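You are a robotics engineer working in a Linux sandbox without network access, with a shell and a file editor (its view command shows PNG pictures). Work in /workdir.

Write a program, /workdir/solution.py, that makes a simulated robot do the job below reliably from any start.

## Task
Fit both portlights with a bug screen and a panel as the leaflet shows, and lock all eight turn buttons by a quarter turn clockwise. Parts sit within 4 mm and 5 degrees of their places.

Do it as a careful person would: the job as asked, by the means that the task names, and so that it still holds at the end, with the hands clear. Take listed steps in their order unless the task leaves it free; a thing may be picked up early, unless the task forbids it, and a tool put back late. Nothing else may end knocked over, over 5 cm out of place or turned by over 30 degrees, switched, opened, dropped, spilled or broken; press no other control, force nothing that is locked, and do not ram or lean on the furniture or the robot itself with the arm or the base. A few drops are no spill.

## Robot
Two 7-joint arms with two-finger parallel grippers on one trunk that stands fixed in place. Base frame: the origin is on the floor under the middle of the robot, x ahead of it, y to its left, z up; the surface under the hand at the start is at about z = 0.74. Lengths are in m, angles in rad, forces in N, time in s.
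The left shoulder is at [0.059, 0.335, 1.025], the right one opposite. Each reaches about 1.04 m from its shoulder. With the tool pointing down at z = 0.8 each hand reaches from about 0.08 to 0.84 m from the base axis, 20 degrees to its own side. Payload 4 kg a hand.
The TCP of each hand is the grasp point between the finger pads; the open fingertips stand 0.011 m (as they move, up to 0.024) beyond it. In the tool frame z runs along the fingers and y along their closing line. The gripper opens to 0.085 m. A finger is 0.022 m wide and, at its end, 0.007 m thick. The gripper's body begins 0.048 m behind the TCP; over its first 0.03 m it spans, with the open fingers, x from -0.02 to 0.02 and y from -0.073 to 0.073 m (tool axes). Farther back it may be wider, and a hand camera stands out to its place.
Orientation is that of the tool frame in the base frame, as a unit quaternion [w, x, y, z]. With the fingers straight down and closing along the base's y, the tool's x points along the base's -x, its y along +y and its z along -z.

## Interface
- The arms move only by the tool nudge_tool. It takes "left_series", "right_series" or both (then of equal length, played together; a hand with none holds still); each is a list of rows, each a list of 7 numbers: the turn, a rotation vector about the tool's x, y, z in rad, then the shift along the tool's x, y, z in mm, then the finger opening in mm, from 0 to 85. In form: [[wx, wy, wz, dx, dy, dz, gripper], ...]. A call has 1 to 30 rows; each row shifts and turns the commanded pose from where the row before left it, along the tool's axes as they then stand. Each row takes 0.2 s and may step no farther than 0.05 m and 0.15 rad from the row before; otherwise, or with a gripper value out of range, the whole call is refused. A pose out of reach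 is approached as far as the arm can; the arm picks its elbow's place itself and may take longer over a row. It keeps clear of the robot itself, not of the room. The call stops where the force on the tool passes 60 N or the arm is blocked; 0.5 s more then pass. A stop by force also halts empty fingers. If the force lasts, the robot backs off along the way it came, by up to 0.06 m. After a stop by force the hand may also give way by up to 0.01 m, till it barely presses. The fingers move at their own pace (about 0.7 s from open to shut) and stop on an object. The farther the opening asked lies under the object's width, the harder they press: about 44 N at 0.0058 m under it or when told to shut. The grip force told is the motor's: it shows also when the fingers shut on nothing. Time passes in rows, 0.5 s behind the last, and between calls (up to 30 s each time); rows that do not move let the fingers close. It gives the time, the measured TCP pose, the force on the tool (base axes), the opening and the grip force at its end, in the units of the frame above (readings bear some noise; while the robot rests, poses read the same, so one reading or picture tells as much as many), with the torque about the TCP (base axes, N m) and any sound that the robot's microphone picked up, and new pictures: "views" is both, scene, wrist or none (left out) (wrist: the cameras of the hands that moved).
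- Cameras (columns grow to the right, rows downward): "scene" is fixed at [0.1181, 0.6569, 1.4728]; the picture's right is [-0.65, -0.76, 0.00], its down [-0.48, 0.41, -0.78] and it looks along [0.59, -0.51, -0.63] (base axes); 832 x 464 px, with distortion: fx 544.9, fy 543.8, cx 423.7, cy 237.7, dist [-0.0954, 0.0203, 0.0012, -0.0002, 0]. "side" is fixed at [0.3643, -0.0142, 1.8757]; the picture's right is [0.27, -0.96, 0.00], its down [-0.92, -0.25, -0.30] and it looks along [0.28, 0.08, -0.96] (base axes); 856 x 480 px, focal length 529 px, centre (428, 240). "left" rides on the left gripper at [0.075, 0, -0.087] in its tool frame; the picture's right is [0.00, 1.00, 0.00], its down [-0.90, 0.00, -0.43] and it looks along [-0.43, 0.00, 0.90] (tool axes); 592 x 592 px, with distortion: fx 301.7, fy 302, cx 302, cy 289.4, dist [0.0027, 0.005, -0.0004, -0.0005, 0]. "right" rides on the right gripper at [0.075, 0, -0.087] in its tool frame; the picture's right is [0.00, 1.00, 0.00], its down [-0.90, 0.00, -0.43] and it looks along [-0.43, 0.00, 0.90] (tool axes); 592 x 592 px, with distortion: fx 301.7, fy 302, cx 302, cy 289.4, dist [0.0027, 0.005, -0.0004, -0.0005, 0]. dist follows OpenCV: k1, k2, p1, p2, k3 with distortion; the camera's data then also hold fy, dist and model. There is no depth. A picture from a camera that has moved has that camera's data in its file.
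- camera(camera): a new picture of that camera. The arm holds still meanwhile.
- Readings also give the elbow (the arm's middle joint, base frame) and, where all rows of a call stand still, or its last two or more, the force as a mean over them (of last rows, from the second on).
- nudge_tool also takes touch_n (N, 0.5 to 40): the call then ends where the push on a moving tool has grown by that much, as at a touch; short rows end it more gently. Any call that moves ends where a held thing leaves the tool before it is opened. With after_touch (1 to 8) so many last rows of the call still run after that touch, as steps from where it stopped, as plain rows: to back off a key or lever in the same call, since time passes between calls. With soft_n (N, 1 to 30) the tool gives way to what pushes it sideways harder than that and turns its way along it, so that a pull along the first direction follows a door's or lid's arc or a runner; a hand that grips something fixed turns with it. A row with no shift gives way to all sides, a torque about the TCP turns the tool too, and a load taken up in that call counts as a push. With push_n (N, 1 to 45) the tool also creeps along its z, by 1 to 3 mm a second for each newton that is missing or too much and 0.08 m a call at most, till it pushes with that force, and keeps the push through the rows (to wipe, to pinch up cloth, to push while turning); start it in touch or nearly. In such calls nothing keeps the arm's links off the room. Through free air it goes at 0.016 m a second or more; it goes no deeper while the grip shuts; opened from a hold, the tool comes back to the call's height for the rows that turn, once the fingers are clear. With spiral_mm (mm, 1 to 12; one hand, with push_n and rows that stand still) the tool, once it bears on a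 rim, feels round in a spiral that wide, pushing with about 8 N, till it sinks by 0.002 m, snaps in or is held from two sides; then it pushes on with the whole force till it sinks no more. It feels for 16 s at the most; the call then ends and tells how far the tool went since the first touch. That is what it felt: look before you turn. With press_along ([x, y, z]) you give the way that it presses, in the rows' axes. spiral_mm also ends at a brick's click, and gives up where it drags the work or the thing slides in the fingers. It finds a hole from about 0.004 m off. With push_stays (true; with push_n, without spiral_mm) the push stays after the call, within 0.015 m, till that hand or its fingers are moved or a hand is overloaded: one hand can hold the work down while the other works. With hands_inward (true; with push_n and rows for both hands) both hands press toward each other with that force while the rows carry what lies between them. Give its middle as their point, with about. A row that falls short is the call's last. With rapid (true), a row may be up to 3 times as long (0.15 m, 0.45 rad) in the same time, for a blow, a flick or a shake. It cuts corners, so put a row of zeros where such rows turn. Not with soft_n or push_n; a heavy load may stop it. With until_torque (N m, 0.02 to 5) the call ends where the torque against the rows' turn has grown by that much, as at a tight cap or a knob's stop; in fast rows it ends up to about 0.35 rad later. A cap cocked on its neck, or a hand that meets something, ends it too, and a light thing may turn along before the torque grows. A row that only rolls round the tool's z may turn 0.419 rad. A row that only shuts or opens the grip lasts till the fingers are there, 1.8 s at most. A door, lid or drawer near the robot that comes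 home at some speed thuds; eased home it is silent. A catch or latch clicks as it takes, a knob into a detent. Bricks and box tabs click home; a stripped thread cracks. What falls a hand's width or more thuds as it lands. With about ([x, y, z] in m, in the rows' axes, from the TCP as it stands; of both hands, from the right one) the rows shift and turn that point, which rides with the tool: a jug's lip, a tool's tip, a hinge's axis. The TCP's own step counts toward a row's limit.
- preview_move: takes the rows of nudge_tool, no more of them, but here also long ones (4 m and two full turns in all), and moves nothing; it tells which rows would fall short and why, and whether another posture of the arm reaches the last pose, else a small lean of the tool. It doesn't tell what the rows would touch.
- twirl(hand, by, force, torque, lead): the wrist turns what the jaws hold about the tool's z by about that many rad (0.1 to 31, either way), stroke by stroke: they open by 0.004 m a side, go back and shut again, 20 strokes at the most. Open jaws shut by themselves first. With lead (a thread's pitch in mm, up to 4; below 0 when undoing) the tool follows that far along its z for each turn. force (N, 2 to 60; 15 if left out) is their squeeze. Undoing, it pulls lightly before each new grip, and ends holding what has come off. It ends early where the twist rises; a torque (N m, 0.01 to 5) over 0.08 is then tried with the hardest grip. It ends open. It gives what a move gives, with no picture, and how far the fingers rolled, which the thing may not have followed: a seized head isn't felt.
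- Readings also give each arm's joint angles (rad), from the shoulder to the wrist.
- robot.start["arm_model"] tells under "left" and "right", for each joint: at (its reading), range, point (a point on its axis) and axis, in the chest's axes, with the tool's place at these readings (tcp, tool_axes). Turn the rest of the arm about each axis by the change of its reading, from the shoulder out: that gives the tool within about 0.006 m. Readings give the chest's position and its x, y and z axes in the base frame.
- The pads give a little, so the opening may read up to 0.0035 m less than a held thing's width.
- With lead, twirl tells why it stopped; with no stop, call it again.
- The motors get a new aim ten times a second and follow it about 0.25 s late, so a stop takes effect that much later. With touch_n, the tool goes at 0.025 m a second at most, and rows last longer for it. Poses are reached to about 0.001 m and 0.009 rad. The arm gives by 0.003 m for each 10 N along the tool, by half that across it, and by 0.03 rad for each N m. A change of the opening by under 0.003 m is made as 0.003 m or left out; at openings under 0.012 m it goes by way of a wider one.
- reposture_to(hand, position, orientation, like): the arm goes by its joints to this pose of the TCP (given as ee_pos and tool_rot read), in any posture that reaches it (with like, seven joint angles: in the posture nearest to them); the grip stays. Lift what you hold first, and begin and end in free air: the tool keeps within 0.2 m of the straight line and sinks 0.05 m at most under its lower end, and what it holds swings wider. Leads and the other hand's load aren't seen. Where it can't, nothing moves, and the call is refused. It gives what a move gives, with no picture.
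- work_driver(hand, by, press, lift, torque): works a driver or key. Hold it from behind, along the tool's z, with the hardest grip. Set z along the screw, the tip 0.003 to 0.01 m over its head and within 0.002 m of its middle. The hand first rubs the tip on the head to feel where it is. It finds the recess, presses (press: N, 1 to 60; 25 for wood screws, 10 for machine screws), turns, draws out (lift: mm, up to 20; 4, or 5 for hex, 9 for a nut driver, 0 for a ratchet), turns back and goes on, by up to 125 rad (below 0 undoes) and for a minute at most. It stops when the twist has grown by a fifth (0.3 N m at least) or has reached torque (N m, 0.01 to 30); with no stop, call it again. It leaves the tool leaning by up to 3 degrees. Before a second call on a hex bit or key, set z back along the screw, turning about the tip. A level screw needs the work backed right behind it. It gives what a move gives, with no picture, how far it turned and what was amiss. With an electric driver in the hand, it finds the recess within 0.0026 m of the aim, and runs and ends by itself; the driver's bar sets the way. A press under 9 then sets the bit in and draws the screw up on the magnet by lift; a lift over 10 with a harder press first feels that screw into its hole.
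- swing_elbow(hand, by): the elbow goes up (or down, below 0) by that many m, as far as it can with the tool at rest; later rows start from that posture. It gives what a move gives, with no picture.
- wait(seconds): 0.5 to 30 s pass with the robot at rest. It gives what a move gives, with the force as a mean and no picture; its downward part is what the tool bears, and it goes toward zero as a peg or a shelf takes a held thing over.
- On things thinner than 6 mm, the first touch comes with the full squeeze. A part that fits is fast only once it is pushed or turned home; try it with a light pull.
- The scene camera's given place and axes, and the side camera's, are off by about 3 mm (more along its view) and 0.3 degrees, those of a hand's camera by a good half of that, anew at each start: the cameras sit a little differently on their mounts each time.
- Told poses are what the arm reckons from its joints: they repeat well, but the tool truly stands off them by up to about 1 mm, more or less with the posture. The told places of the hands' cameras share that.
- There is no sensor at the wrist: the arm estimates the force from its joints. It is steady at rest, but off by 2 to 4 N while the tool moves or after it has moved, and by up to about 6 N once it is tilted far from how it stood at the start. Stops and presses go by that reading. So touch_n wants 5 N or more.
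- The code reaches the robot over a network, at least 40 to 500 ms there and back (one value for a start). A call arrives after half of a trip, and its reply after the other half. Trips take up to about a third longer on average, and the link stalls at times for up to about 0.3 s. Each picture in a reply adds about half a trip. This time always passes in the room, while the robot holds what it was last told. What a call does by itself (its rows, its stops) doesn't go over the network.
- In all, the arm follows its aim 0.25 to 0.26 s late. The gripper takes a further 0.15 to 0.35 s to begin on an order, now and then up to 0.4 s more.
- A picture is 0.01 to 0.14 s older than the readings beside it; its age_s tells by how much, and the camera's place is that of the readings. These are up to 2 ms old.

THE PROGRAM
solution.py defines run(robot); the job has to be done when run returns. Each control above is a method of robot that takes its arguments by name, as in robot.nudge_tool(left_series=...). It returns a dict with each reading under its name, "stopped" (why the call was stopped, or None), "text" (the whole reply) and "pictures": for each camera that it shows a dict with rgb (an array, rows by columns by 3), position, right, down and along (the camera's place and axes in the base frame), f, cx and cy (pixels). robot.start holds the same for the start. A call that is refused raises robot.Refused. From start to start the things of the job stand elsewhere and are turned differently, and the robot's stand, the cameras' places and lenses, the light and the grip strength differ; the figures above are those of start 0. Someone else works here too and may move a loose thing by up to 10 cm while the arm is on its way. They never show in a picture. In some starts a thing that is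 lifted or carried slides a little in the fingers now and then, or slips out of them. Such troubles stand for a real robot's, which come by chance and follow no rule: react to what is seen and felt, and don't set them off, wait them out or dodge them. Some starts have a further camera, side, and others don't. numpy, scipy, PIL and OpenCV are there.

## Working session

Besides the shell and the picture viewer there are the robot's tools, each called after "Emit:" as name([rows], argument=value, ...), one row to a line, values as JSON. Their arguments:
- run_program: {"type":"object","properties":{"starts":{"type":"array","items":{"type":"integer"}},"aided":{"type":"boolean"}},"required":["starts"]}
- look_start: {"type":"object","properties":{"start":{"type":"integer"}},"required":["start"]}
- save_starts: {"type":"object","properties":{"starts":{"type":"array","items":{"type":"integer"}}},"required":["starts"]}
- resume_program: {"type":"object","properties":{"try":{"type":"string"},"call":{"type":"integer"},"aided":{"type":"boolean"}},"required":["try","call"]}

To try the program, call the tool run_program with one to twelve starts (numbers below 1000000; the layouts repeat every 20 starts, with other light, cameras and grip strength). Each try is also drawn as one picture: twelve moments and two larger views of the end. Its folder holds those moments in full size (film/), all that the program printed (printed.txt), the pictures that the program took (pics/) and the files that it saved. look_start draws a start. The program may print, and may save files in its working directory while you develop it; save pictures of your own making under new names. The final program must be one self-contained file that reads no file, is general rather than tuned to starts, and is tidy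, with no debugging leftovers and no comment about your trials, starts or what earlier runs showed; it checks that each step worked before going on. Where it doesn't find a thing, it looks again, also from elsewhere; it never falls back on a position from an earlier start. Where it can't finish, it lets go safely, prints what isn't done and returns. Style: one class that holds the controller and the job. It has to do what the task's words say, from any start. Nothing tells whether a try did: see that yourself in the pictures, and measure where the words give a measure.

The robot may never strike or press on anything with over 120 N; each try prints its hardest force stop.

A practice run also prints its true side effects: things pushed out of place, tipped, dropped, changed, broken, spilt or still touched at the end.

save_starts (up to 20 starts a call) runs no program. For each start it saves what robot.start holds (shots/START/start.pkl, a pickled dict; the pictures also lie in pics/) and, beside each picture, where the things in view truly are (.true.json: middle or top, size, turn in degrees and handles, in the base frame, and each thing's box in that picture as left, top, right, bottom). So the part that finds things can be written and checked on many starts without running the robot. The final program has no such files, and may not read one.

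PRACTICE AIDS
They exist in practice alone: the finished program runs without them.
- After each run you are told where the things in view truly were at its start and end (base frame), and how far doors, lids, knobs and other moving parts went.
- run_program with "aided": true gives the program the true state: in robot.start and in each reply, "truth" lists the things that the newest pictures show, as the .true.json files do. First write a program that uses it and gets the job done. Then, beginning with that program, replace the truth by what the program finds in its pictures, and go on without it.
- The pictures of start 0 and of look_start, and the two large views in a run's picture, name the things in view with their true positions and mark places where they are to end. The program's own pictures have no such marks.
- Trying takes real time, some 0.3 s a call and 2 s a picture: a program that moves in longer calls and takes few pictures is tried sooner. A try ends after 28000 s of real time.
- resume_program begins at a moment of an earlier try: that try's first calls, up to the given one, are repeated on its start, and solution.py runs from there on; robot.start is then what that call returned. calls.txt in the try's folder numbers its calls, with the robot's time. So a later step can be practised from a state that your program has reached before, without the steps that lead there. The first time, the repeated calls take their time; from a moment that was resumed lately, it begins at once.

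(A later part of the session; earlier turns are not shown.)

```bash
cd /workdir/dev; wc main.py; cat main.py | sed -n 1,420p
```

```text
  956  5890 47439 main.py
"""Fits both portlights with a bug screen and a panel, and locks their turn buttons."""

from itertools import product
from types import SimpleNamespace as Record

import cv2
import numpy as np
from scipy import ndimage
from scipy.spatial.transform import Rotation
from scipy.special import expit

MM = 1e-3
DEG = np.pi / 180
UP = np.array([0.0, 0.0, 1.0])
SIDES = {"left": 1, "right": -1}

TABLE_Z = 0.74
FRAME_Z = TABLE_Z + 30 * MM
BUTTON_TOP_Z = FRAME_Z + 20 * MM
CARRY_Z = BUTTON_TOP_Z + 24 * MM
PORT_OFFSET = 150                                          # mm from the frame's middle
BUTTON_OFFSETS = ((50, 61), (-50, 61), (-50, -61), (50, -61))  # mm from a port's middle
BUTTON_WIDTH = 8                                           # mm

SHOULDER = np.array([0.059, 0.335, 1.025])
UPPER_ARM, FOREARM, WRIST_TO_TCP = 0.421, 0.314, 0.3095
SURVEY_JOINTS = [0.0, 0.05, 0.0, 1.9, 0.0, 0.6, 0.0]
# x of both hands, y of the left and of the right one, and their lean.
VANTAGE_POINTS = [(0.54, (0.33, -0.33), 0.6), (0.5, (0.0, -0.55), 0.5), (0.5, (0.55, 0.0), 0.5), (0.62, (0.4, -0.4), 0.75)]
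OPEN = 85                                                  # mm
ATTEMPTS = 12
NN, SC, NB, ST, LW = 4000, (0.15, 0.15, 0.08, 0.008, 0.008, 0.012), 6, 1, 0

# Corners of the knuckles, the hand camera and the wrist, in the tool's axes.
HAND_CORNERS = MM * np.array([
    *product((-20, 20), (-70, 70), (-45, -80)),
    *product((60, 100), (-25, 25), (-75, -125)),
    *product((-45, 45), (-45, 45), (-110, -180, -250, -320)),
])

# Outline of one half of the gripper in a hand camera's picture, for three openings, as offsets
# from the picture's centre over the focal length.
GRIPPER_OPENINGS = (10, 40, 85)
GRIPPER_OUTLINES = np.array([
    [(10, 26), (46, 34), (59, 82), (102, 100), (132, 110), (320, 265),
     (320, 330), (0, 330), (0, 206), (10, 206), (10, 135), (10, 75)],
    [(46, 28), (82, 36), (99, 80), (157, 100), (194, 113), (320, 222),
     (320, 330), (0, 330), (0, 206), (62, 206), (57, 138), (45, 75)],
    [(106, 45), (137, 45), (172, 85), (232, 122), (287, 140), (320, 142),
     (320, 330), (0, 330), (0, 206), (127, 206), (137, 170), (103, 85)],
]) / 300

WARM, BLUE, DARK, PALE = range(4)
PATTERN_HEIGHT = 5 * MM
BORDER, DARK_BORDER, MESH, BRIGHT_LINE = range(4)

# The map of the work area: x along its rows, y along its columns, and levels over the table.
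CELL, LEVEL = 4 * MM, 10 * MM
GRID = np.stack(np.meshgrid(np.arange(0.42, 1.14, CELL), np.arange(-0.84, 0.84, CELL), indexing="ij"), -1)


# ------------------------------------------------------------------ poses (4 x 4 matrices)

def pose_of(position=(0, 0, 0), turn=(0, 0, 0)):
    pose = np.eye(4)
    pose[:3, :3] = Rotation.from_rotvec(turn).as_matrix()
    pose[:3, 3] = position
    return pose


def yawed(angle, position=(0, 0, 0)):
    return pose_of(position, UP * angle)


def raised(pose, height):
    return pose_of(UP * height) @ pose


def apply(pose, points):
    return np.asarray(points) @ pose[:3, :3].T + pose[:3, 3]


def difference(start, end):
    """Turn and shift from one pose to another, in the axes of the first."""
    step = np.linalg.inv(start) @ end
    return np.r_[Rotation.from_matrix(step[:3, :3]).as_rotvec(), step[:3, 3]]


def distance(pose, other):
    """How far two poses lie apart, seen from above."""
    return np.linalg.norm(pose[:2, 3] - other[:2, 3])


def close_to(pose, other, shift, angle):
    step = difference(pose, other)
    return np.linalg.norm(step[3:]) < shift and np.linalg.norm(step[:3]) < angle


def facing_like(pose, other):
    """The pose of a symmetric part, told the way round that is nearer to another pose."""
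    return pose if pose[:3, 0] @ other[:3, 0] >= 0 else pose @ yawed(np.pi)


def yaw_of(pose):
    return np.arctan2(pose[1, 0], pose[0, 0])


def tool_pose(position, heading, lean):
    """Fingers down and leaning toward the heading, on which side the hand camera stands."""
    return yawed(heading, position) @ pose_of(turn=(0, -lean, 0)) @ pose_of(turn=(np.pi, 0, 0))


def grasp_pose(heading, lean, lowest):
    """The tool on a handle that stands at the origin, the shut fingertips reaching down to lowest."""
    pose = tool_pose((0, 0, 0), heading, lean)
    pose[:2, 3] = -17 * MM * pose[:2, 2]
    pose[2, 3] = lowest + (24 * np.cos(lean) + 11 * np.sin(lean)) * MM
    return pose


def viewpoint(grasp):
    """A tool pose over a grasp from which the hand camera sees the whole part."""
    return raised(grasp, 0.09) @ pose_of((0, 0, -0.03))


# ------------------------------------------------------------------ the arms

def shoulder_of(hand):
    return SHOULDER * (1, SIDES[hand], 1)


def heading_of(hand, tool):
    """The tool's heading, counted so that it jumps only where the wrist cannot go."""
    x, y, _ = tool[:3, 3] - shoulder_of(hand)
    outward = np.arctan2(y, x)
    return outward + (np.arctan2(tool[0, 1], -tool[1, 1]) - outward + np.pi) % (2 * np.pi) - np.pi


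def path_through(hand, poses, stride):
    """Tool poses along straight lines through the given ones, at most a stride (m) apart."""
    path = [poses[0]]
    for start, end in zip(poses, poses[1:]):
        heading, shift = heading_of(hand, start), end[:3, 3] - start[:3, 3]
        swing = heading_of(hand, end) - heading
        tilt = difference(yawed(swing) @ start, end)[:3]
        length = max(np.linalg.norm(shift), 0.35 * (abs(swing) + np.linalg.norm(tilt)))
        for share in np.linspace(0, 1, int(length / stride) + 2)[1:]:
            path.append(yawed(share * swing) @ start @ pose_of(turn=share * tilt))
            path[-1][:3, 3] = start[:3, 3] + share * shift
    return path


def rows_along(path, opening):
    steps = [difference(start, end) for start, end in zip(path, path[1:])]
    return [[*step[:3].tolist(), *(step[3:] / MM).tolist(), float(opening)] for step in steps]


def strain(hand, tool):
    """How awkward a tool pose is for the arm with its elbow up; infinite where it is out of reach."""
    arm = tool[:3, 3] - WRIST_TO_TCP * tool[:3, 2] - shoulder_of(hand)
    span = np.linalg.norm(arm)
    if span > UPPER_ARM + FOREARM - 0.008:
        return np.inf
    along = arm / span
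    upward = (UP - along * along[2]) / np.hypot(*along[:2])
    angle = np.arccos((FOREARM ** 2 + span ** 2 - UPPER_ARM ** 2) / (2 * FOREARM * span))
    forearm = (along * np.cos(angle) - upward * np.sin(angle)) @ tool[:3, :3]
    bend, roll = np.arccos(forearm[2]), abs(np.arctan2(forearm[1], forearm[0]))
    excess = (span - 0.67) / 0.03, (0.35 - bend) / 0.15, (bend - 1.7) / 0.1, (roll - 2.2) / 0.2
    return np.square(np.maximum(excess, 0)).sum()


# ------------------------------------------------------------------ the shapes (sizes in mm)

def rectangle(half_x, half_y, profile, probe, kind=BORDER, centre=(0, 0), hole=False, gap=0):
    """Samples along a rectangle's sides.

    Each holds the side's cross-section (profile: pairs of inset and height), the direction away
    from the material, the depth (probe) at which the material shows its plain colour, and its kind.
    """
    samples = []
    for normal, offset, length in (((1, 0, 0), half_x, half_y), ((-1, 0, 0), half_x, half_y),
                                   ((0, 1, 0), half_y, half_x), ((0, -1, 0), half_y, half_x)):
        normal = np.array(normal, float)
        away = -normal if hole else normal
        for along in np.linspace(3 - length, length - 3, int(length / 1.5)):
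            if abs(along) >= gap or length < gap:
                foot = normal * offset + np.cross(UP, normal) * along + (*centre, 0)
                section = [foot - away * inset + UP * z for inset, z in profile]
                samples.append((np.resize(section, (8, 3)) * MM, away, probe * MM, kind))
    return samples


def oval(centre_x, centre_y, half_x, half_y, z):
    """Samples round the two ends of an oval that is let into a surface."""
    samples = []
    for end, angle in product((-1, 1), np.linspace(-75, 75, 9) * DEG):
        normal = np.array([end * np.cos(angle), np.sin(angle), 0])
        point = normal * half_y + (centre_x + end * (half_x - half_y), centre_y, z)
        samples.append((np.resize(point, (8, 3)) * MM, -normal, 2 * MM, BORDER))
    return samples


def rounded(bottom, top, radius):
    """Cross-section of a plate's rounded edge."""
    arc = [(radius * (1 - np.cos(a)), radius * (1 - np.sin(a))) for a in np.arange(4) * 22 * DEG]
    return [(a, top - b) for a, b in arc] + [(a, bottom + b) for a, b in arc]


def edge_model(*groups):
    section, away, probe, kind = map(np.array, zip(*sum(groups, [])))
    return Record(section=section, away=away, probe=probe, kind=kind)


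# A thing's x runs along its length. The frame's origin is in its top, a part's in its underside.
# A pattern lists areas: a colour, whether it is wanted there, a box, and boxes left out of that
# (half length, half width and, for a pair of boxes, their offset).
# A grip is the hand's heading on the part, the handle's width that way, and how far the part
# may be left to turn into line as the fingers shut.
FRAME = Record(
    name="frame",
    edges=edge_model(rectangle(241, 85, rounded(-30, 0, 2.5), 3),
                     *(rectangle(54.9, 42.45, [(0, 0)], 3, centre=(side * PORT_OFFSET, 0), hole=True) for side in (-1, 1)),
                     *(oval(side * PORT_OFFSET + x, y, 16.3, 8.3, 0.3) for side in (-1, 1) for x, y in BUTTON_OFFSETS)),
    pattern=[(PALE, True, (240, 85), (57, 44, PORT_OFFSET)),
             (PALE, False, (50, 38, PORT_OFFSET)),
             (PALE, False, (255, 100), (243, 87))],
    half_size=np.array([241, 85]), yaws=np.arange(50, 131, 2) * DEG)
MESH_WINDOWS = [sample for y in (-18.75, 18.75) for sample in rectangle(46, 14.75, [(0, 6.4)], 4, MESH, (0, y), True)
                if (np.abs(sample[0][0, :2]) > (24 * MM, 6 * MM)).any()]
SCREEN = Record(
    name="bug screen",
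    edges=edge_model(MESH_WINDOWS, rectangle(54, 41.5, rounded(0, 6.4, 2.5), 4, DARK_BORDER)),
    pattern=[(DARK, True, (54, 41.5), (46, 33.5)),
             (DARK, True, (46, 4)),
             (DARK, False, (66, 53), (57, 44)),
             (DARK, False, (5, 10, 63))],
    half_size=np.array([54, 41.5]), yaws=np.arange(0, 180, 5) * DEG,
    grips=[(0, 14, 30), (90, 36, 0)], seat_z=FRAME_Z - 23.5 * MM, hover_z=FRAME_Z + 6 * MM)
BARE_RIM = Record(half_size=SCREEN.half_size, pattern=[(DARK, False, (59.5, 47), (56.5, 44))])
PANEL = Record(
    edges=edge_model(rectangle(78, 73, [(0, 4.3)], 0, BRIGHT_LINE), rectangle(74.8, 12.25, [(0, 5.2)], 5, gap=14),
                     *(oval(x, y, 13.6, 8.1, 4.8) for x, y in BUTTON_OFFSETS)),
    half_size=np.array([82, 77]), yaws=np.arange(0, 180, 5) * DEG,
    grips=[(0, 24, 0), (90, 14, 0)], seat_z=FRAME_Z, hover_z=BUTTON_TOP_Z + 5 * MM)
BLUE_PANEL = Record(
    name="blue window panel", **vars(PANEL),
    pattern=[(BLUE, True, (82, 77), (58, 44), (82, 14)),
             (DARK, True, (75, 11)),
             (BLUE, False, (96, 91), (85, 80))])
BEIGE_PANEL = Record(
    name="beige shade panel", **vars(PANEL),
    pattern=[(WARM, True, (82, 77), (82, 28)),
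             (WARM, True, (82, 28), (77, 14)),
             (DARK, True, (75, 11))])


def corners_of(part):
    return np.array([(x, y, 0) for x, y in product((-1, 1), (-1, 1))]) * (*part.half_size, 0) * MM


# ------------------------------------------------------------------ pictures

def make_view(picture, opening, mount_error):
    """A hand camera's picture with its pose and lens, and the pixels that the gripper leaves free.

    The colour's channels are brightness and two hues that shadows leave unchanged.
    """
    axes = Rotation.from_matrix(np.array([picture["right"], picture["down"], picture["along"]]).T)
    focal = np.array([picture["f"], picture.get("fy", picture["f"])])
    centre = np.array([picture["cx"], picture["cy"]]) - 0.5
    rgb = np.asarray(picture["rgb"], np.float32)
    red, green, blue = 140 * np.log(rgb + 8).transpose(2, 0, 1)
    free = np.ones(rgb.shape[:2], np.uint8)
    outline = np.apply_along_axis(lambda v: np.interp(opening, GRIPPER_OPENINGS, v), 0, GRIPPER_OUTLINES)
    for side in (-1, 1):
        cv2.fillPoly(free, [np.int32(outline * (side, 1) * focal + centre)], 0)
    return Record(colour=np.dstack([rgb.mean(2), blue - red, green - (red + blue) / 2]),
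                  free=np.float32(cv2.erode(free, cv2.getStructuringElement(cv2.MORPH_ELLIPSE, (21, 21)))),
                  ports=np.zeros(rgb.shape[:2], np.float32),
                  pose=pose_of(picture["position"] + axes.apply(mount_error), axes.as_rotvec()),
                  focal=focal, centre=centre, dist=picture.get("dist", np.zeros(5)))


def project(view, points):
    """Pixels of points in the base frame; far outside the picture for those out of sight."""
    local = (points - view.pose[:3, 3]) @ view.pose[:3, :3]
    depth = np.maximum(local[..., 2], 1e-4)
    x, y = np.clip(local[..., 0] / depth, -1.6, 1.6), np.clip(local[..., 1] / depth, -1.6, 1.6)
    k1, k2, p1, p2, k3 = view.dist
    r2 = x * x + y * y
    radial = 1 + r2 * (k1 + r2 * (k2 + r2 * k3))
    bent = np.stack([x * radial + 2 * p1 * x * y + p2 * (r2 + 2 * x * x),
                     y * radial + 2 * p2 * x * y + p1 * (r2 + 2 * y * y)], -1)
    return bent * view.focal + view.centre


def sample(image, pixels):
    return cv2.remap(image, pixels.astype(np.float32), None, cv2.INTER_LINEAR)


def mark_ports(view, frame):
    """Notes where the view shows the frame's openings: a dark outline cannot be told from their walls."""
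    for side in SIDES.values():
        corners = np.array([(side * PORT_OFFSET + x * 56.5, y * 44, 0) for x, y in ((1, 1), (1, -1), (-1, -1), (-1, 1))])
        cv2.fillPoly(view.ports, [np.int32(project(view, apply(frame, corners * MM)) + 0.5)], 1)


# ------------------------------------------------------------------ finding things by colour

def from_above(view, z):
    """The view's colours on the map at one height, and the cells that it sees."""
    pixels = project(view, np.dstack([GRID, np.full(GRID.shape[:2], z)]))
    return sample(cv2.blur(view.colour, (3, 3)), pixels), sample(view.free, pixels) > 0.99


def table_colour(view):
    colours, seen = from_above(view, TABLE_Z)
    colours = colours[seen & (np.abs(GRID - view.pose[:2, 3] - (0.2, 0)) < 0.22).all(2)]
    return np.median(colours[colours[:, 1] < np.percentile(colours[:, 1], 40)], 0)


def colour_classes(colours, table):
    """How likely each colour is warm (like the table's), blue, dark or pale."""
    coolness = colours[..., 1] - table[1]
    warm, blue = expit((28 - coolness) / 5), expit((coolness - 100) / 8)
    dark = (1 - warm - blue) * expit((1 - colours[..., 0] / table[0]) / 0.06)
    return np.array([warm, blue, dark, 1 - warm - blue - dark])


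def colour_maps(views, z):
    """The colour classes on the map at one height; a half where no view sees it."""
    total, count = 0, 1e-3
    for view in views:
        colours, seen = from_above(view, z)
        total, count = total + seen * (colour_classes(colours, view.table) - 0.5), count + seen
    return np.float32(total / count + 0.5)


def lattice(thing, pitch):
    """A square grid of offsets (mm) that covers a thing's pattern however it is turned."""
    radius = int((np.linalg.norm(thing.half_size) + 20) / pitch)
    return np.mgrid[-radius:radius + 1, -radius:radius + 1].transpose(1, 2, 0) * pitch


def pattern_areas(thing, offsets):
    for colour, wanted, *boxes in thing.pattern:
        inside = [(np.abs(np.abs(offsets) - (sum(box[2:]), 0)) < box[:2]).all(2) for box in boxes]
        yield colour, wanted, inside[0] & ~np.any(inside[1:], 0)


def search_pattern(views, thing, z):
    """Level poses at one height where a thing's colour pattern shows, each with its match (0 to 1)."""
    maps, offsets = colour_maps(views, z + 3 * MM), lattice(thing, CELL / MM)
    matches = np.ones((len(thing.yaws), *GRID.shape[:2]), np.float32)
    for match, yaw in zip(matches, thing.yaws):
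        for colour, wanted, area in pattern_areas(thing, offsets @ yawed(yaw)[:2, :2]):
            share = cv2.filter2D(maps[colour], -1, np.float32(area / area.sum()))
            match *= share if wanted else 1 - share
    best, found = matches.max(0), []
    while best.max() > 0.2 and len(found) < 3:
        cell = np.unravel_index(best.argmax(), best.shape)
        found.append((best[cell], yawed(thing.yaws[matches[(..., *cell)].argmax()], (*GRID[cell], z))))
        best[np.linalg.norm(GRID - GRID[cell], axis=2) < 0.07] = 0
    return found


def likeness(view, part, pose):
    """How well a part's colour pattern is met at a pose (0 to 1)."""
    offsets = lattice(part, 1.5)
    pixels = project(view, apply(pose, np.dstack([offsets * MM, np.full(offsets.shape[:2], PATTERN_HEIGHT)])))
    classes, seen = colour_classes(sample(view.colour, pixels), view.table), sample(view.free, pixels) > 0.99
    match = 1.0
    for colour, wanted, area in pattern_areas(part, offsets):
        share = (classes[colour][area & seen].sum() + 0.5) / ((area & seen).sum() + 1)
        match *= share if wanted else 1 - share
    return match


def map_clearance(views, known, front):
    """Distance from the leaflet stands over the map and its levels; below 0 inside them.

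    Whatever unknown thing stands on the table beyond x = front is taken for the foot of a steep ramp.
    """
    covered = np.all([colour_maps([view], TABLE_Z)[WARM] < 0.6 for view in views], 0)
    covered &= colour_maps(views, TABLE_Z)[WARM] < 0.4
    for thing, pose in known:
        covered &= (np.abs((GRID - pose[:2, 3]) @ pose[:2, :2]) > (thing.half_size + 20) * MM).any(2)
    ahead = GRID[..., 0] > front
    covered = ndimage.binary_opening(covered & ahead, np.ones((6, 1)))
    depth = np.cumsum(np.maximum.accumulate(covered), 0) * CELL
    depth[:, covered[ahead[:, 0].argmax()]] = 0
    heights = np.minimum(2.2 * ndimage.grey_opening(depth, (1, 15)), 0.28)
    solid = np.arange(0, 0.34, LEVEL) < heights[..., None]
    solid[-1, -1, 0] = True
    outside, inside = (ndimage.distance_transform_edt(space, (CELL, CELL, LEVEL)) for space in (~solid, solid))
    return outside - inside


# ------------------------------------------------------------------ measuring things by their edges

def hidden_by(view, points, parts):
    """Which points lie behind one of the given parts (pairs of part and pose)."""
    hidden = np.zeros(len(points), bool)
    for part, pose in parts:
        inverse = np.linalg.inv(pose)
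        eye = apply(inverse, view.pose[:3, 3])
        rays = apply(inverse, points) - eye + 1e-12
        a = (np.r_[-part.half_size - 3, 0] * MM - eye) / rays
        b = (np.r_[part.half_size + 3, 7] * MM - eye) / rays
        enter, leave = np.minimum(a, b).max(1), np.maximum(a, b).min(1)
        hidden |= (enter < leave) & (enter < 1)
    return hidden


def steps_across(contrasts, kind):
    """How much each spot looks like an edge of its kind, from neighbouring lines of colour contrast."""
    mean = np.mean(contrasts, 0)
    brighter = np.dstack([np.maximum(mean[..., 0], 0), mean[..., 1:]])
    texture = ndimage.grey_closing(60 * np.tanh(np.abs(contrasts)[..., 0].mean(0) / 40), (1, 9))
```

```bash
cd /workdir/dev; cat main.py | sed -n 420,900p
```

```text
    texture = ndimage.grey_closing(60 * np.tanh(np.abs(contrasts)[..., 0].mean(0) / 40), (1, 9))
    steps = [ndimage.gaussian_filter1d(profile, 1.6, order=1, mode="nearest")
             for profile in (np.linalg.norm(mean, axis=2), np.linalg.norm(brighter, axis=2), texture)]
    ridge = -12 * ndimage.gaussian_filter1d(mean[..., 0], 2.0, order=2, mode="nearest")
    return np.choose(kind[:, None], [*steps, ridge])


def find_edges(view, model, pose, reach, covers):
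    """Matches a model's edges to colour steps within reach (m) of where they should show.

    Gives the model's points in sight, each edge's normal in the picture, the pixel where the step
    was found, and how clear it is (0 to 1).
    """
    away = model.away @ pose[:3, :3].T
    section = apply(pose, model.section)
    pixels = project(view, section)
    along = project(view, section[:, 0] + np.cross(pose[:3, 2], away) * MM) - pixels[:, 0]
    normal = along[:, ::-1] * (1, -1) / (np.linalg.norm(along, axis=1, keepdims=True) + 1e-9)
    scale = ((project(view, section[:, 0] + away * MM) - pixels[:, 0]) * normal).sum(1) / MM
    normal, scale = normal * np.sign(scale)[:, None], np.abs(scale)
    outermost = np.arange(len(away)), np.einsum("nkc,nc->nk", pixels, normal).argmax(1)
    points, pixels = model.section[outermost], pixels[outermost]

    span = np.maximum(reach * scale, 1.5)
    ends = pixels[:, None] + normal[:, None] * np.outer(np.minimum(span, 6) + 1, (-1, 0, 1))[..., None]
    seen = (sample(view.free, ends).min(1) > 0.99) & ~hidden_by(view, section[outermost], covers)
    seen &= scale > np.where(model.kind == MESH, 800, 150)
    seen &= (model.kind != DARK_BORDER) | (sample(view.ports, ends)[:, 1] < 0.5)
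    points, pixels, normal, scale, span = (a[seen] for a in (points, pixels, normal, scale, span))
    if not seen.any():
        return points, normal, pixels, span

    offsets = np.arange(-np.ceil(span.max()) - 4, np.ceil(span.max()) + 4.1, 0.5)
    sideways = normal[:, None, ::-1] * (1, -1)
    line = pixels[:, None] + normal[:, None] * offsets[:, None]
    inner = (pixels - normal * np.maximum(model.probe[seen] * scale, 2.5)[:, None])[:, None]
    plain = sample(view.colour, inner + sideways * np.arange(-2, 3)[:, None]).mean(1, keepdims=True)
    step = steps_across([sample(view.colour, line + k * sideways) - plain for k in np.arange(-2.5, 3)], model.kind[seen])

    peak = (step == ndimage.maximum_filter1d(step, 3)) & (np.abs(offsets) <= span[:, None])
    peak &= (sample(view.free, line) > 0.99) & ((model.kind[seen, None] != DARK_BORDER) | (sample(view.ports, line) < 0.5))
    merit = np.sqrt(np.maximum(step, 0)) * peak * (1 - 0.5 * (offsets / span[:, None]) ** 2)
    rows, best = np.arange(len(points)), np.clip(merit.argmax(1), 1, len(offsets) - 2)
    before, at, after = step[rows, best - 1], step[rows, best], step[rows, best + 1]
    found = offsets[best] + 0.25 * np.clip((before - after) / np.minimum(before - 2 * at + after, -1e-6), -2, 2)
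    return points, normal, pixels + normal * found[:, None], np.clip((at - 1) / 4, 0, 1) * (merit[rows, best] > 0)


def fit_edges(views, model, guess, spread, reach, covers=()):
    """The share of a model's edges that can be laid on those in the views, and its pose then.

    spread is how far the guess may be off: in tilt and yaw (rad), sideways and in height (m).
    """
    pose = guess
    prior = np.diag(1 / np.square(spread)[[0, 0, 1, 2, 2, 3]])
    nudges = [pose_of(d[3:], d[:3]) for d in np.eye(6) * 1e-5]
    for limit in np.maximum(reach * np.array([1, 1, 0.6, 0.35, 0.2, 0.1]), 0.7 * MM):
        matches = [find_edges(view, model, pose, limit, covers) for view in views]
        clarity = np.concatenate([match[3] for match in matches])
        if clarity.sum() < 10:
            return 0.0, guess

        def misfit(trial):
            return np.concatenate([((project(view, apply(trial, points)) - found) * normal).sum(1)
                                   for view, (points, normal, found, _) in zip(views, matches)])

        error = misfit(pose)
        slopes = np.stack([misfit(pose @ nudge) - error for nudge in nudges], 1) / 1e-5
        step = np.zeros(6)
        for tolerance in np.maximum(limit / MM * np.array([2, 1, 1, 0.5, 0.5]), 0.6):
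            weight = 0.5 * clarity / (1 + ((error + slopes @ step) / tolerance) ** 2) ** 2
            step = -np.linalg.solve(slopes.T * weight @ slopes + prior,
                                    slopes.T @ (weight * error) + prior @ difference(guess, pose))
        pose = pose @ pose_of(step[3:], step[:3])
    return np.minimum(2 * clarity, 1) @ (np.abs(misfit(pose)) < 1) / max(len(clarity), len(model.kind) / 4), pose


def promising_poses(view, model, guess):
    """Of many poses round a guess, those with the most detail at a model's edges and the least beside them."""
    brightness = cv2.GaussianBlur(np.log(view.colour[..., 0] + 20), (0, 0), 0.7)
    detail = cv2.GaussianBlur(np.tanh(np.hypot(*np.gradient(brightness)) / 0.08), (0, 0), 1.4) * view.free
    points = model.section[::3, 0]
    beside = points - model.away[::3] * np.maximum(model.probe[::3, None], 4 * MM)
    scatter = np.random.default_rng(0).normal(size=(NN, 6)) * SC
    sight = (guess[:3, 3] - view.pose[:3, 3]) @ guess[:3, :3]
    scatter[:, 3:5] += np.outer(scatter[:, 5], sight[:2] / sight[2])
    steps = scatter
    for shrink in (0.4, 0.2, 0.1):
        turns = Rotation.from_rotvec(steps[:, :3]).as_matrix().transpose(0, 2, 1)
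        on, off = (sample(detail, project(view, apply(guess, a @ turns + steps[:, None, 3:]))) for a in (points, beside))
        best = steps[np.argsort((off - on).sum(1))[:100]]
        steps = np.repeat(best, NN // 100, 0) + shrink * scatter
    return [guess @ pose_of(step[3:], step[:3]) for step in best[:NB * ST:ST]]


def fit_freely(view, part, guess):
    """Like fit_edges for a part that may be tilted; searches round the guess if the fit is poor."""
    fits = [fit_edges([view], part.edges, guess, (0.05, 0.05, 0.01, 0.01), 5 * MM)]
    if fits[0][0] < 0.9:
        fits += [fit_edges([view], part.edges, start, (0.1, 0.1, 0.01, 0.01), 4 * MM)
                 for start in promising_poses(view, part.edges, guess)]
    return max(fits, key=lambda fit: fit[0] + LW * likeness(view, part, fit[1]))


def fit_lying(view, part, guess):
    """Like fit_edges for a part at rest, which most likely lies level on the table."""
    level = yawed(yaw_of(guess), (*guess[:2, 3], TABLE_Z))
    on_table = fit_edges([view], part.edges, level, (0.004, 0.1, 0.01, 0.001), 7 * MM)
    if on_table[0] > 0.88 and close_to(on_table[1], guess, 15 * MM, 10 * DEG):
        return on_table
    free = fit_freely(view, part, guess)
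    return free if free[0] > on_table[0] + 0.05 else on_table


def is_seated(view, part, seat):
    """Whether the view shows the part down in its seat, rather than on its rim or on a button."""
    share, pose = fit_edges([view], part.edges, seat, (0.02, 0.02, 0.002, 0.002), 2.5 * MM)
    if part is not SCREEN:
        return share > 0.8 and close_to(pose, seat, 4 * MM, 3 * DEG)
    rim = raised(seat, FRAME_Z - PATTERN_HEIGHT - seat[2, 3])
    return share > 0.3 and likeness(view, part, seat) > 0.3 and likeness(view, BARE_RIM, rim) > 0.86


def detect(views, part):
    """The poses of all parts of one kind in the views, the clearest first."""
    found = []
    for z in (TABLE_Z, FRAME_Z, BUTTON_TOP_Z):
        for guess in (guess for _, guess in search_pattern(views, part, z)):
            if all(score < 1.6 or distance(pose, guess) > 0.07 for score, pose in found):
                nearest = min(views, key=lambda view: distance(view.pose, guess))
                share, pose = fit_lying(nearest, part, guess)
                match = likeness(nearest, part, pose)
                if share > 0.55 and match > 0.3 and share + match > 1.25:
                    found.append((share + match, pose))
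    poses = []
    for _, pose in sorted(found, key=lambda fit: -fit[0]):
        if all(distance(pose, other) > 0.07 for other in poses):
            poses.append(pose)
    return poses


# ------------------------------------------------------------------ the robot at its job

class PortlightFitter:
    """Drives both arms through the leaflet's steps. A step that goes wrong raises RuntimeError."""

    def __init__(self, robot):
        self.robot = robot
        self.reading = robot.start
        self.opening = dict.fromkeys(SIDES, OPEN)
        self.mount_error = dict.fromkeys(SIDES, np.zeros(3))
        self.table = {}
        self.frame = None
        self.clearances = None
        self.fitted = []
        self.button_angles = {}
        self.setbacks = 0

    # -------------------------------------------------------------- the job

    def run(self):
        steps = [("find the portlight frame", self.find_frame),
                 ("fit the left bug screen", self.install, SCREEN, "left"),
                 ("fit the right bug screen", self.install, SCREEN, "right")]
        for panel, port in ((BLUE_PANEL, "left"), (BEIGE_PANEL, "right")):
            steps.append((f"fit the {panel.name}", self.install, panel, port))
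            steps += [(f"lock {port} button {number}", self.lock, port, offset)
                      for number, offset in enumerate(BUTTON_OFFSETS, 1)]
        while steps and self.carry_out(*steps[0]):
            steps.pop(0)
        self.attempt("clear the hands", self.clear_hands)
        print("Not done: " + "; ".join(step[0] for step in steps) if steps else "All done.")

    def carry_out(self, name, action, *arguments):
        for self.setbacks in range(ATTEMPTS):
            if self.attempt(name, action, *arguments):
                return True
        return False

    def attempt(self, name, action, *arguments):
        """Runs a step once; if it goes wrong, lets go safely. Tells whether it worked."""
        try:
            action(*arguments)
            return True
        except (RuntimeError, self.robot.Refused) as trouble:
            print(f"Could not {name} this time: {trouble}.")
        for hand in SIDES:
            self.let_go(hand)
        return False

    def find_frame(self):
        """Finds the frame, measures it and the hand cameras' mounts closely, and maps the obstacles."""
        for views in self.surveys():
            fits = [fit_edges(views, FRAME.edges, guess, (0.003, 0.1, 0.01, 0.002), 8 * MM)
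                    for match, guess in search_pattern(views, FRAME, FRAME_Z)[:1] if match > 0.45]
            if fits and fits[0][0] > 0.3:
                break
        else:
            raise RuntimeError("the frame is not in sight")
        self.frame = fits[0][1]
        known = [(part, pose) for part in (SCREEN, BLUE_PANEL, BEIGE_PANEL) for pose in detect(views, part)]
        self.clearances = map_clearance(views, [(FRAME, self.frame), *known], self.frame[0, 3] - 0.07)
        left, right = (self.measure_port(hand) for hand in SIDES)
        self.frame = yawed(np.arctan2(*(left - right)[1::-1]), (left + right) / 2)

    def measure_port(self, hand):
        """Looks at the hand's own port from three headings; what differs is the camera's mount error."""
        self.make_room_for(hand)
        offset = np.array([SIDES[hand] * PORT_OFFSET * MM, 0, 0])
        above = apply(self.frame, offset) + (-0.04, SIDES[hand] * 0.02, 0.085)
        slopes = [np.c_[np.eye(3) / 3, np.zeros((3, 3))], [0, 0, 0, 0, 0, 1]]
        values = [-self.mount_error[hand] / 3, FRAME_Z]
        for heading in np.array([90, 0, -90]) * SIDES[hand] * DEG:
            self.travel(hand, tool_pose(above, heading, 0.2))
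            view, = self.look(hand)
            share, frame = fit_edges([view], FRAME.edges, self.frame, (0.003, 0.02, 0.01, 0.005), 6 * MM)
            if share < 0.5:
                raise RuntimeError("the frame is unclear from close by")
            slopes.append(2 * np.c_[-view.pose[:3, :3], np.eye(3)])
            values.append(2 * apply(frame, offset))
        solution = np.linalg.lstsq(np.vstack(slopes), np.hstack(values), rcond=None)[0]
        self.mount_error[hand] = self.mount_error[hand] + solution[:3]
        return solution[3:]

    def install(self, part, port):
        """Brings a part to its seat, by way of the frame's middle if one grip cannot do it."""
        seat = self.seat(part, port)
        pose = self.find(part, seat)
        for _ in range(4):
            plan = self.plan_transfer(part, pose, seat)
            self.travel(plan.hand, viewpoint(plan.grasp), opening=OPEN)
            seen = self.inspect(plan.hand, part, pose, seat)
            if seen is not seat and close_to(seen, pose, 12 * MM, 8 * DEG):
                self.pick_up(plan, part, seen)
                seen = self.inspect(plan.hand, part, self.put_down(plan, part), seat)
            if seen is seat:
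                self.fitted.append((part, seat))
                return
            pose = seen
        raise RuntimeError(f"the {part.name} is not in its seat yet")

    def seat(self, part, port):
        return self.frame @ pose_of((SIDES[port] * PORT_OFFSET * MM, 0, part.seat_z - FRAME_Z))

    # -------------------------------------------------------------- looking

    def surveys(self):
        """Views of the table from both hands, from one pair of vantage points after another."""
        first = self.setbacks // 2 % len(VANTAGE_POINTS)
        for x, spots, lean in VANTAGE_POINTS[first:] + VANTAGE_POINTS[:first]:
            for hand, y in sorted(zip(SIDES, spots), key=lambda spot: -abs(spot[1])):
                self.withdraw(hand, tool_pose((x, y, 1.08), 0, lean))
            yield self.look(*SIDES)

    def find(self, part, seat):
        """The pose of the loose part of this kind that lies nearest to a seat."""
        for views in self.surveys():
            poses = [pose for pose in detect(views, part)
                     if not self.is_fitted(part, pose) and self.clearance([pose], np.zeros((1, 3))) > -0.02]
            if poses:
                return min(poses, key=lambda pose: distance(pose, seat))
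        raise RuntimeError(f"the {part.name} is not in sight")

    def inspect(self, hand, part, guess, seat):
        """The pose of a part at rest, from a close look at where it should be; the seat if it is in it."""
        view = self.look_closely(hand)
        if distance(guess, seat) < 0.04 and is_seated(view, part, seat):
            return seat
        share, pose = fit_lying(view, part, guess)
        if share > 0.55 and share + likeness(view, part, pose) / 2 > 0.88:
            return pose
        for pose in detect([view], part):
            if distance(pose, guess) < 0.13 and not self.is_fitted(part, pose):
                return facing_like(pose, guess)
        raise RuntimeError(f"the {part.name} is no longer where it was")

    def is_fitted(self, part, pose):
        return any(part is other and distance(pose, seat) < 0.03 for other, seat in self.fitted)

    # -------------------------------------------------------------- planning

    def plan_transfer(self, part, pose, seat):
        """The handiest grip that takes a part to its seat, or else to the flat middle of the frame."""
        goals = [(0, seat @ yawed(turn)) for turn in (0, np.pi)]
        if distance(pose, self.frame) > 0.04:
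            goals += [(5, self.frame @ yawed(quarters * np.pi / 2)) for quarters in range(4)]
        plans = []
        for hand, (heading, width, leeway), flip, lean in product(
                SIDES, part.grips, (0, 180), np.arange(0, 1.01, 0.1)):
            hold = grasp_pose((heading + flip) * DEG, lean, 7.5 * MM)
            for slew in range(-leeway, leeway + 1, 10):
                grip = yawed(slew * DEG) @ hold
                effort = strain(hand, pose @ grip) + ((lean - 0.2) / 0.4) ** 2 + (slew / 15) ** 2 + width / 40
                if np.isfinite(effort):
                    plans += [Record(hand=hand, width=width, hold=hold, grip=grip, grasp=pose @ grip, goal=goal,
                                     final=not detour, cost=effort + detour + strain(hand, goal @ hold))
                              for detour, goal in goals]

        def route(plan):
            carried = self.carrying_route(part, plan.grasp @ np.linalg.inv(plan.hold), plan.goal)
            return [viewpoint(plan.grasp), plan.grasp, *(pose @ plan.hold for pose in (*carried, plan.goal))]

        def load_clearance(plan):
            path = path_through(plan.hand, route(plan)[1:], 0.04)
            return self.clearance(path, apply(np.linalg.inv(plan.hold), corners_of(part)))

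        return self.choose(plans, route, load_clearance)

    def carrying_route(self, part, start, goal):
        """Poses of a part on its way: up, back to the line of the frame, and over to above its goal."""
        lifted = raised(start, max(CARRY_Z - apply(start, corners_of(part))[:, 2].min(), 0))
        back = yawed(yaw_of(start), (min(start[0, 3], self.frame[0, 3]), start[1, 3], CARRY_Z))
        return [lifted, back, raised(goal, CARRY_Z - goal[2, 3])]

    def clearance(self, path, corners):
        """The least distance from the obstacles of corners that ride along a path."""
        points = np.vstack([apply(pose, corners) for pose in path])
        cells = (points - (*GRID[0, 0], TABLE_Z)) / (CELL, CELL, LEVEL)
        return ndimage.map_coordinates(self.clearances, cells.T, order=1, mode="nearest").min()

    def choose(self, plans, route, load_clearance=lambda plan: 1):
        """The cheapest plan, counting closeness to obstacles, whose route the arm can follow.

        After setbacks the costs are shuffled a little, so that another grip gets its turn.
        """
        for plan, luck in zip(plans, np.random.default_rng(self.setbacks).random(len(plans))):
            plan.cost += luck * max(self.setbacks - 1, 0) * 3
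        plans = sorted((plan for plan in plans if np.isfinite(plan.cost)), key=lambda plan: plan.cost)[:200]
        for plan in plans:
            path = path_through(plan.hand, [self.tool(plan.hand), *route(plan)], 0.04)
            gaps = np.array([self.clearance(path, HAND_CORNERS), load_clearance(plan)])
            plan.cost += np.square(np.maximum(0.03 - gaps, 0) / 0.01).sum() if gaps[0] > -0.02 else np.inf
            plan.cost += 0.3 * max(strain(plan.hand, tool) for tool in path)
        for plan in sorted(plans, key=lambda plan: plan.cost)[:20]:
            if np.isfinite(plan.cost):
                self.make_room_for(plan.hand)
                path = path_through(plan.hand, [self.tool(plan.hand), *route(plan)], 0.2)
                preview = self.robot.preview_move(**{f"{plan.hand}_series": rows_along(path, OPEN)[:30]})
                if "fall short" not in preview["text"]:
                    return plan
        raise RuntimeError("no grip is within reach")

    # -------------------------------------------------------------- handling the parts

    def pick_up(self, plan, part, pose):
        hand = plan.hand
        self.travel(hand, raised(pose @ plan.grip, 0.03), opening=plan.width + 30)
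        share, seen = fit_lying(self.look_closely(hand), part, pose)
        if share < 0.4 or not close_to(seen, pose, 10 * MM, 10 * DEG):
            raise RuntimeError(f"the {part.name} is no longer where it was")
        self.grasp(hand, pose @ plan.grip, plan.width)

    def put_down(self, plan, part):
        """Carries the held part to the plan's goal and lets go; gives the pose in which it was left."""
        hand, in_hand = plan.hand, np.linalg.inv(plan.hold)
        lifted, *onward = self.carrying_route(part, self.tool(hand) @ in_hand, plan.goal)
        self.travel(hand, lifted @ plan.hold, stride=0.015)
        in_hand, _ = self.measure_held(hand, part, in_hand)
        self.travel(hand, *(pose @ np.linalg.inv(in_hand) for pose in onward), stride=0.025)

        for force in (7, 12, 17):
            in_hand, goal = self.line_up(hand, part, in_hand, plan.goal)
            tool = self.tool(hand)
            self.move(hand, raised(tool, goal[2, 3] - (tool @ in_hand)[2, 3] - 4 * MM), stride=1.5 * MM, touch_n=force)
            self.check_grip(hand)
            if (self.tool(hand) @ in_hand)[2, 3] < goal[2, 3] + 3 * MM:
                break
            self.travel(hand, tool, stride=0.01)
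        else:
            raise RuntimeError(f"the {part.name} does not go down into its place")

        pose = self.tool(hand) @ in_hand
        self.set_fingers(hand, plan.width + 20)
        self.travel(hand, raised(self.tool(hand), 0.03), stride=0.01)
        self.travel(hand, viewpoint(pose @ plan.hold), opening=OPEN)
        return pose

    def measure_held(self, hand, part, in_hand):
        """The held part's pose in the tool's axes, and the view that shows it."""
        view = self.look_closely(hand)
        self.check_grip(hand)
        share, pose = fit_freely(view, part, self.tool(hand) @ in_hand)
        if share < 0.5:
            raise RuntimeError(f"the {part.name} is unclear in the hand")
        return np.linalg.inv(self.tool(hand)) @ pose, view

    def line_up(self, hand, part, in_hand, goal):
        """Brings the held part just over its goal, by pictures that show both it and the frame.

        Gives the part's pose in the tool's axes and the goal as the last picture shows it.
        """
        for moves in range(5):
            in_hand, view = self.measure_held(hand, part, in_hand)
            held = self.tool(hand) @ in_hand
            _, frame = fit_edges([view], FRAME.edges, self.frame, (0.002, 0.005, 0.001, 0.001), 2.5 * MM,
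                                 [(part, held), *self.fitted])
            seen_goal = frame @ np.linalg.inv(self.frame) @ goal
            hover = raised(seen_goal, part.hover_z - goal[2, 3])
            error = np.abs(difference(hover, held))
            if (error < (0.04, 0.04, 0.008, 0.6 * MM, 0.6 * MM, 2 * MM)).all() or moves == 4:
                return in_hand, seen_goal
            self.travel(hand, hover @ np.linalg.inv(in_hand), stride=0.01)

    # -------------------------------------------------------------- the buttons

    def lock(self, port, offset):
        """Turns one button clockwise, from where it stands, to its stop at a quarter turn."""
        button = self.frame @ pose_of(np.array([SIDES[port] * PORT_OFFSET + offset[0], offset[1], 0]) * MM)
        angles = np.linspace(self.button_angles.get((port, offset), 0), 92 * DEG, 17)

        def turning(plan):
            return [button @ yawed(-angle) @ plan.grip for angle in angles]

        def route(plan):
            first, *_, last = turning(plan)
            return [raised(first, 0.04), first, last, raised(last, 0.04)]

        plans = [Record(hand=hand, grip=grasp_pose(heading, lean, 7.5 * MM), cost=(lean / 0.25) ** 2 + 2 * (hand != port))
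                 for hand, heading, lean in product(SIDES, (0, np.pi), (0, 0.1, 0.2, 0.3, 0.4))]
        for plan in plans:
            plan.cost += sum(strain(plan.hand, tool) for tool in route(plan)[1:3])
        plan = self.choose(plans, route)
        hand, (above, around, _, _) = plan.hand, route(plan)
        self.travel(hand, above, opening=BUTTON_WIDTH + 14)
        self.grasp(hand, around, BUTTON_WIDTH)
        self.send(hand, rows_along(turning(plan), 0))
        if abs(self.width(hand) - BUTTON_WIDTH) > 2:
            raise RuntimeError("the button did not follow the fingers")
        self.button_angles[port, offset] = -difference(button, self.tool(hand) @ np.linalg.inv(plan.grip))[2]
        if self.button_angles[port, offset] < 88 * DEG:
            raise RuntimeError("the button stopped short")
        self.set_fingers(hand, BUTTON_WIDTH + 12)
        self.travel(hand, raised(self.tool(hand), 0.04), stride=0.015)

    # -------------------------------------------------------------- moving the hands

    def tool(self, hand):
        w, x, y, z = self.reading[f"{hand}_tool_rot"]
        return pose_of(self.reading[f"{hand}_ee_pos"], Rotation.from_quat([x, y, z, w]).as_rotvec())

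    def width(self, hand):
        return self.reading[f"{hand}_gripper_width"] / MM

    def send(self, hand, rows, **options):
        """Plays rows for one hand; gives the reason if they were stopped."""
        for first in range(0, len(rows), 30):
            self.reading = self.robot.nudge_tool(**{f"{hand}_series": rows[first:first + 30]}, **options)
            if self.reading["stopped"]:
                return self.reading["stopped"]
        return None

    def move(self, hand, *poses, stride=0.04, opening=None, **options):
        if opening is not None:
            self.opening[hand] = opening
        path = path_through(hand, [self.tool(hand), *poses], stride)
        return self.send(hand, rows_along(path, self.opening[hand]), **options)

    def travel(self, hand, *poses, **options):
        """A move through free air, which has to arrive."""
        stopped = self.move(hand, *poses, **options)
        if stopped or not close_to(self.tool(hand), poses[-1], 6 * MM, 3 * DEG):
            raise RuntimeError(f"the {hand} hand did not arrive ({stopped or 'out of reach'})")

    def look(self, *hands):
        still = {f"{hand}_series": [[0.0] * 6 + [float(self.opening[hand])]] for hand in hands}
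        self.reading = self.robot.nudge_tool(**still, views="wrist")
        views = [make_view(self.reading["pictures"][hand], self.width(hand), self.mount_error[hand]) for hand in hands]
        for hand, view in zip(hands, views):
            if hand not in self.table:
                self.table[hand] = table_colour(view)
            view.table = self.table[hand]
        return views

    def look_closely(self, hand):
        view, = self.look(hand)
        mark_ports(view, self.frame)
        return view

    def set_fingers(self, hand, opening):
        self.opening[hand] = opening
        self.send(hand, [[0.0] * 6 + [float(opening)]] * 2)
```

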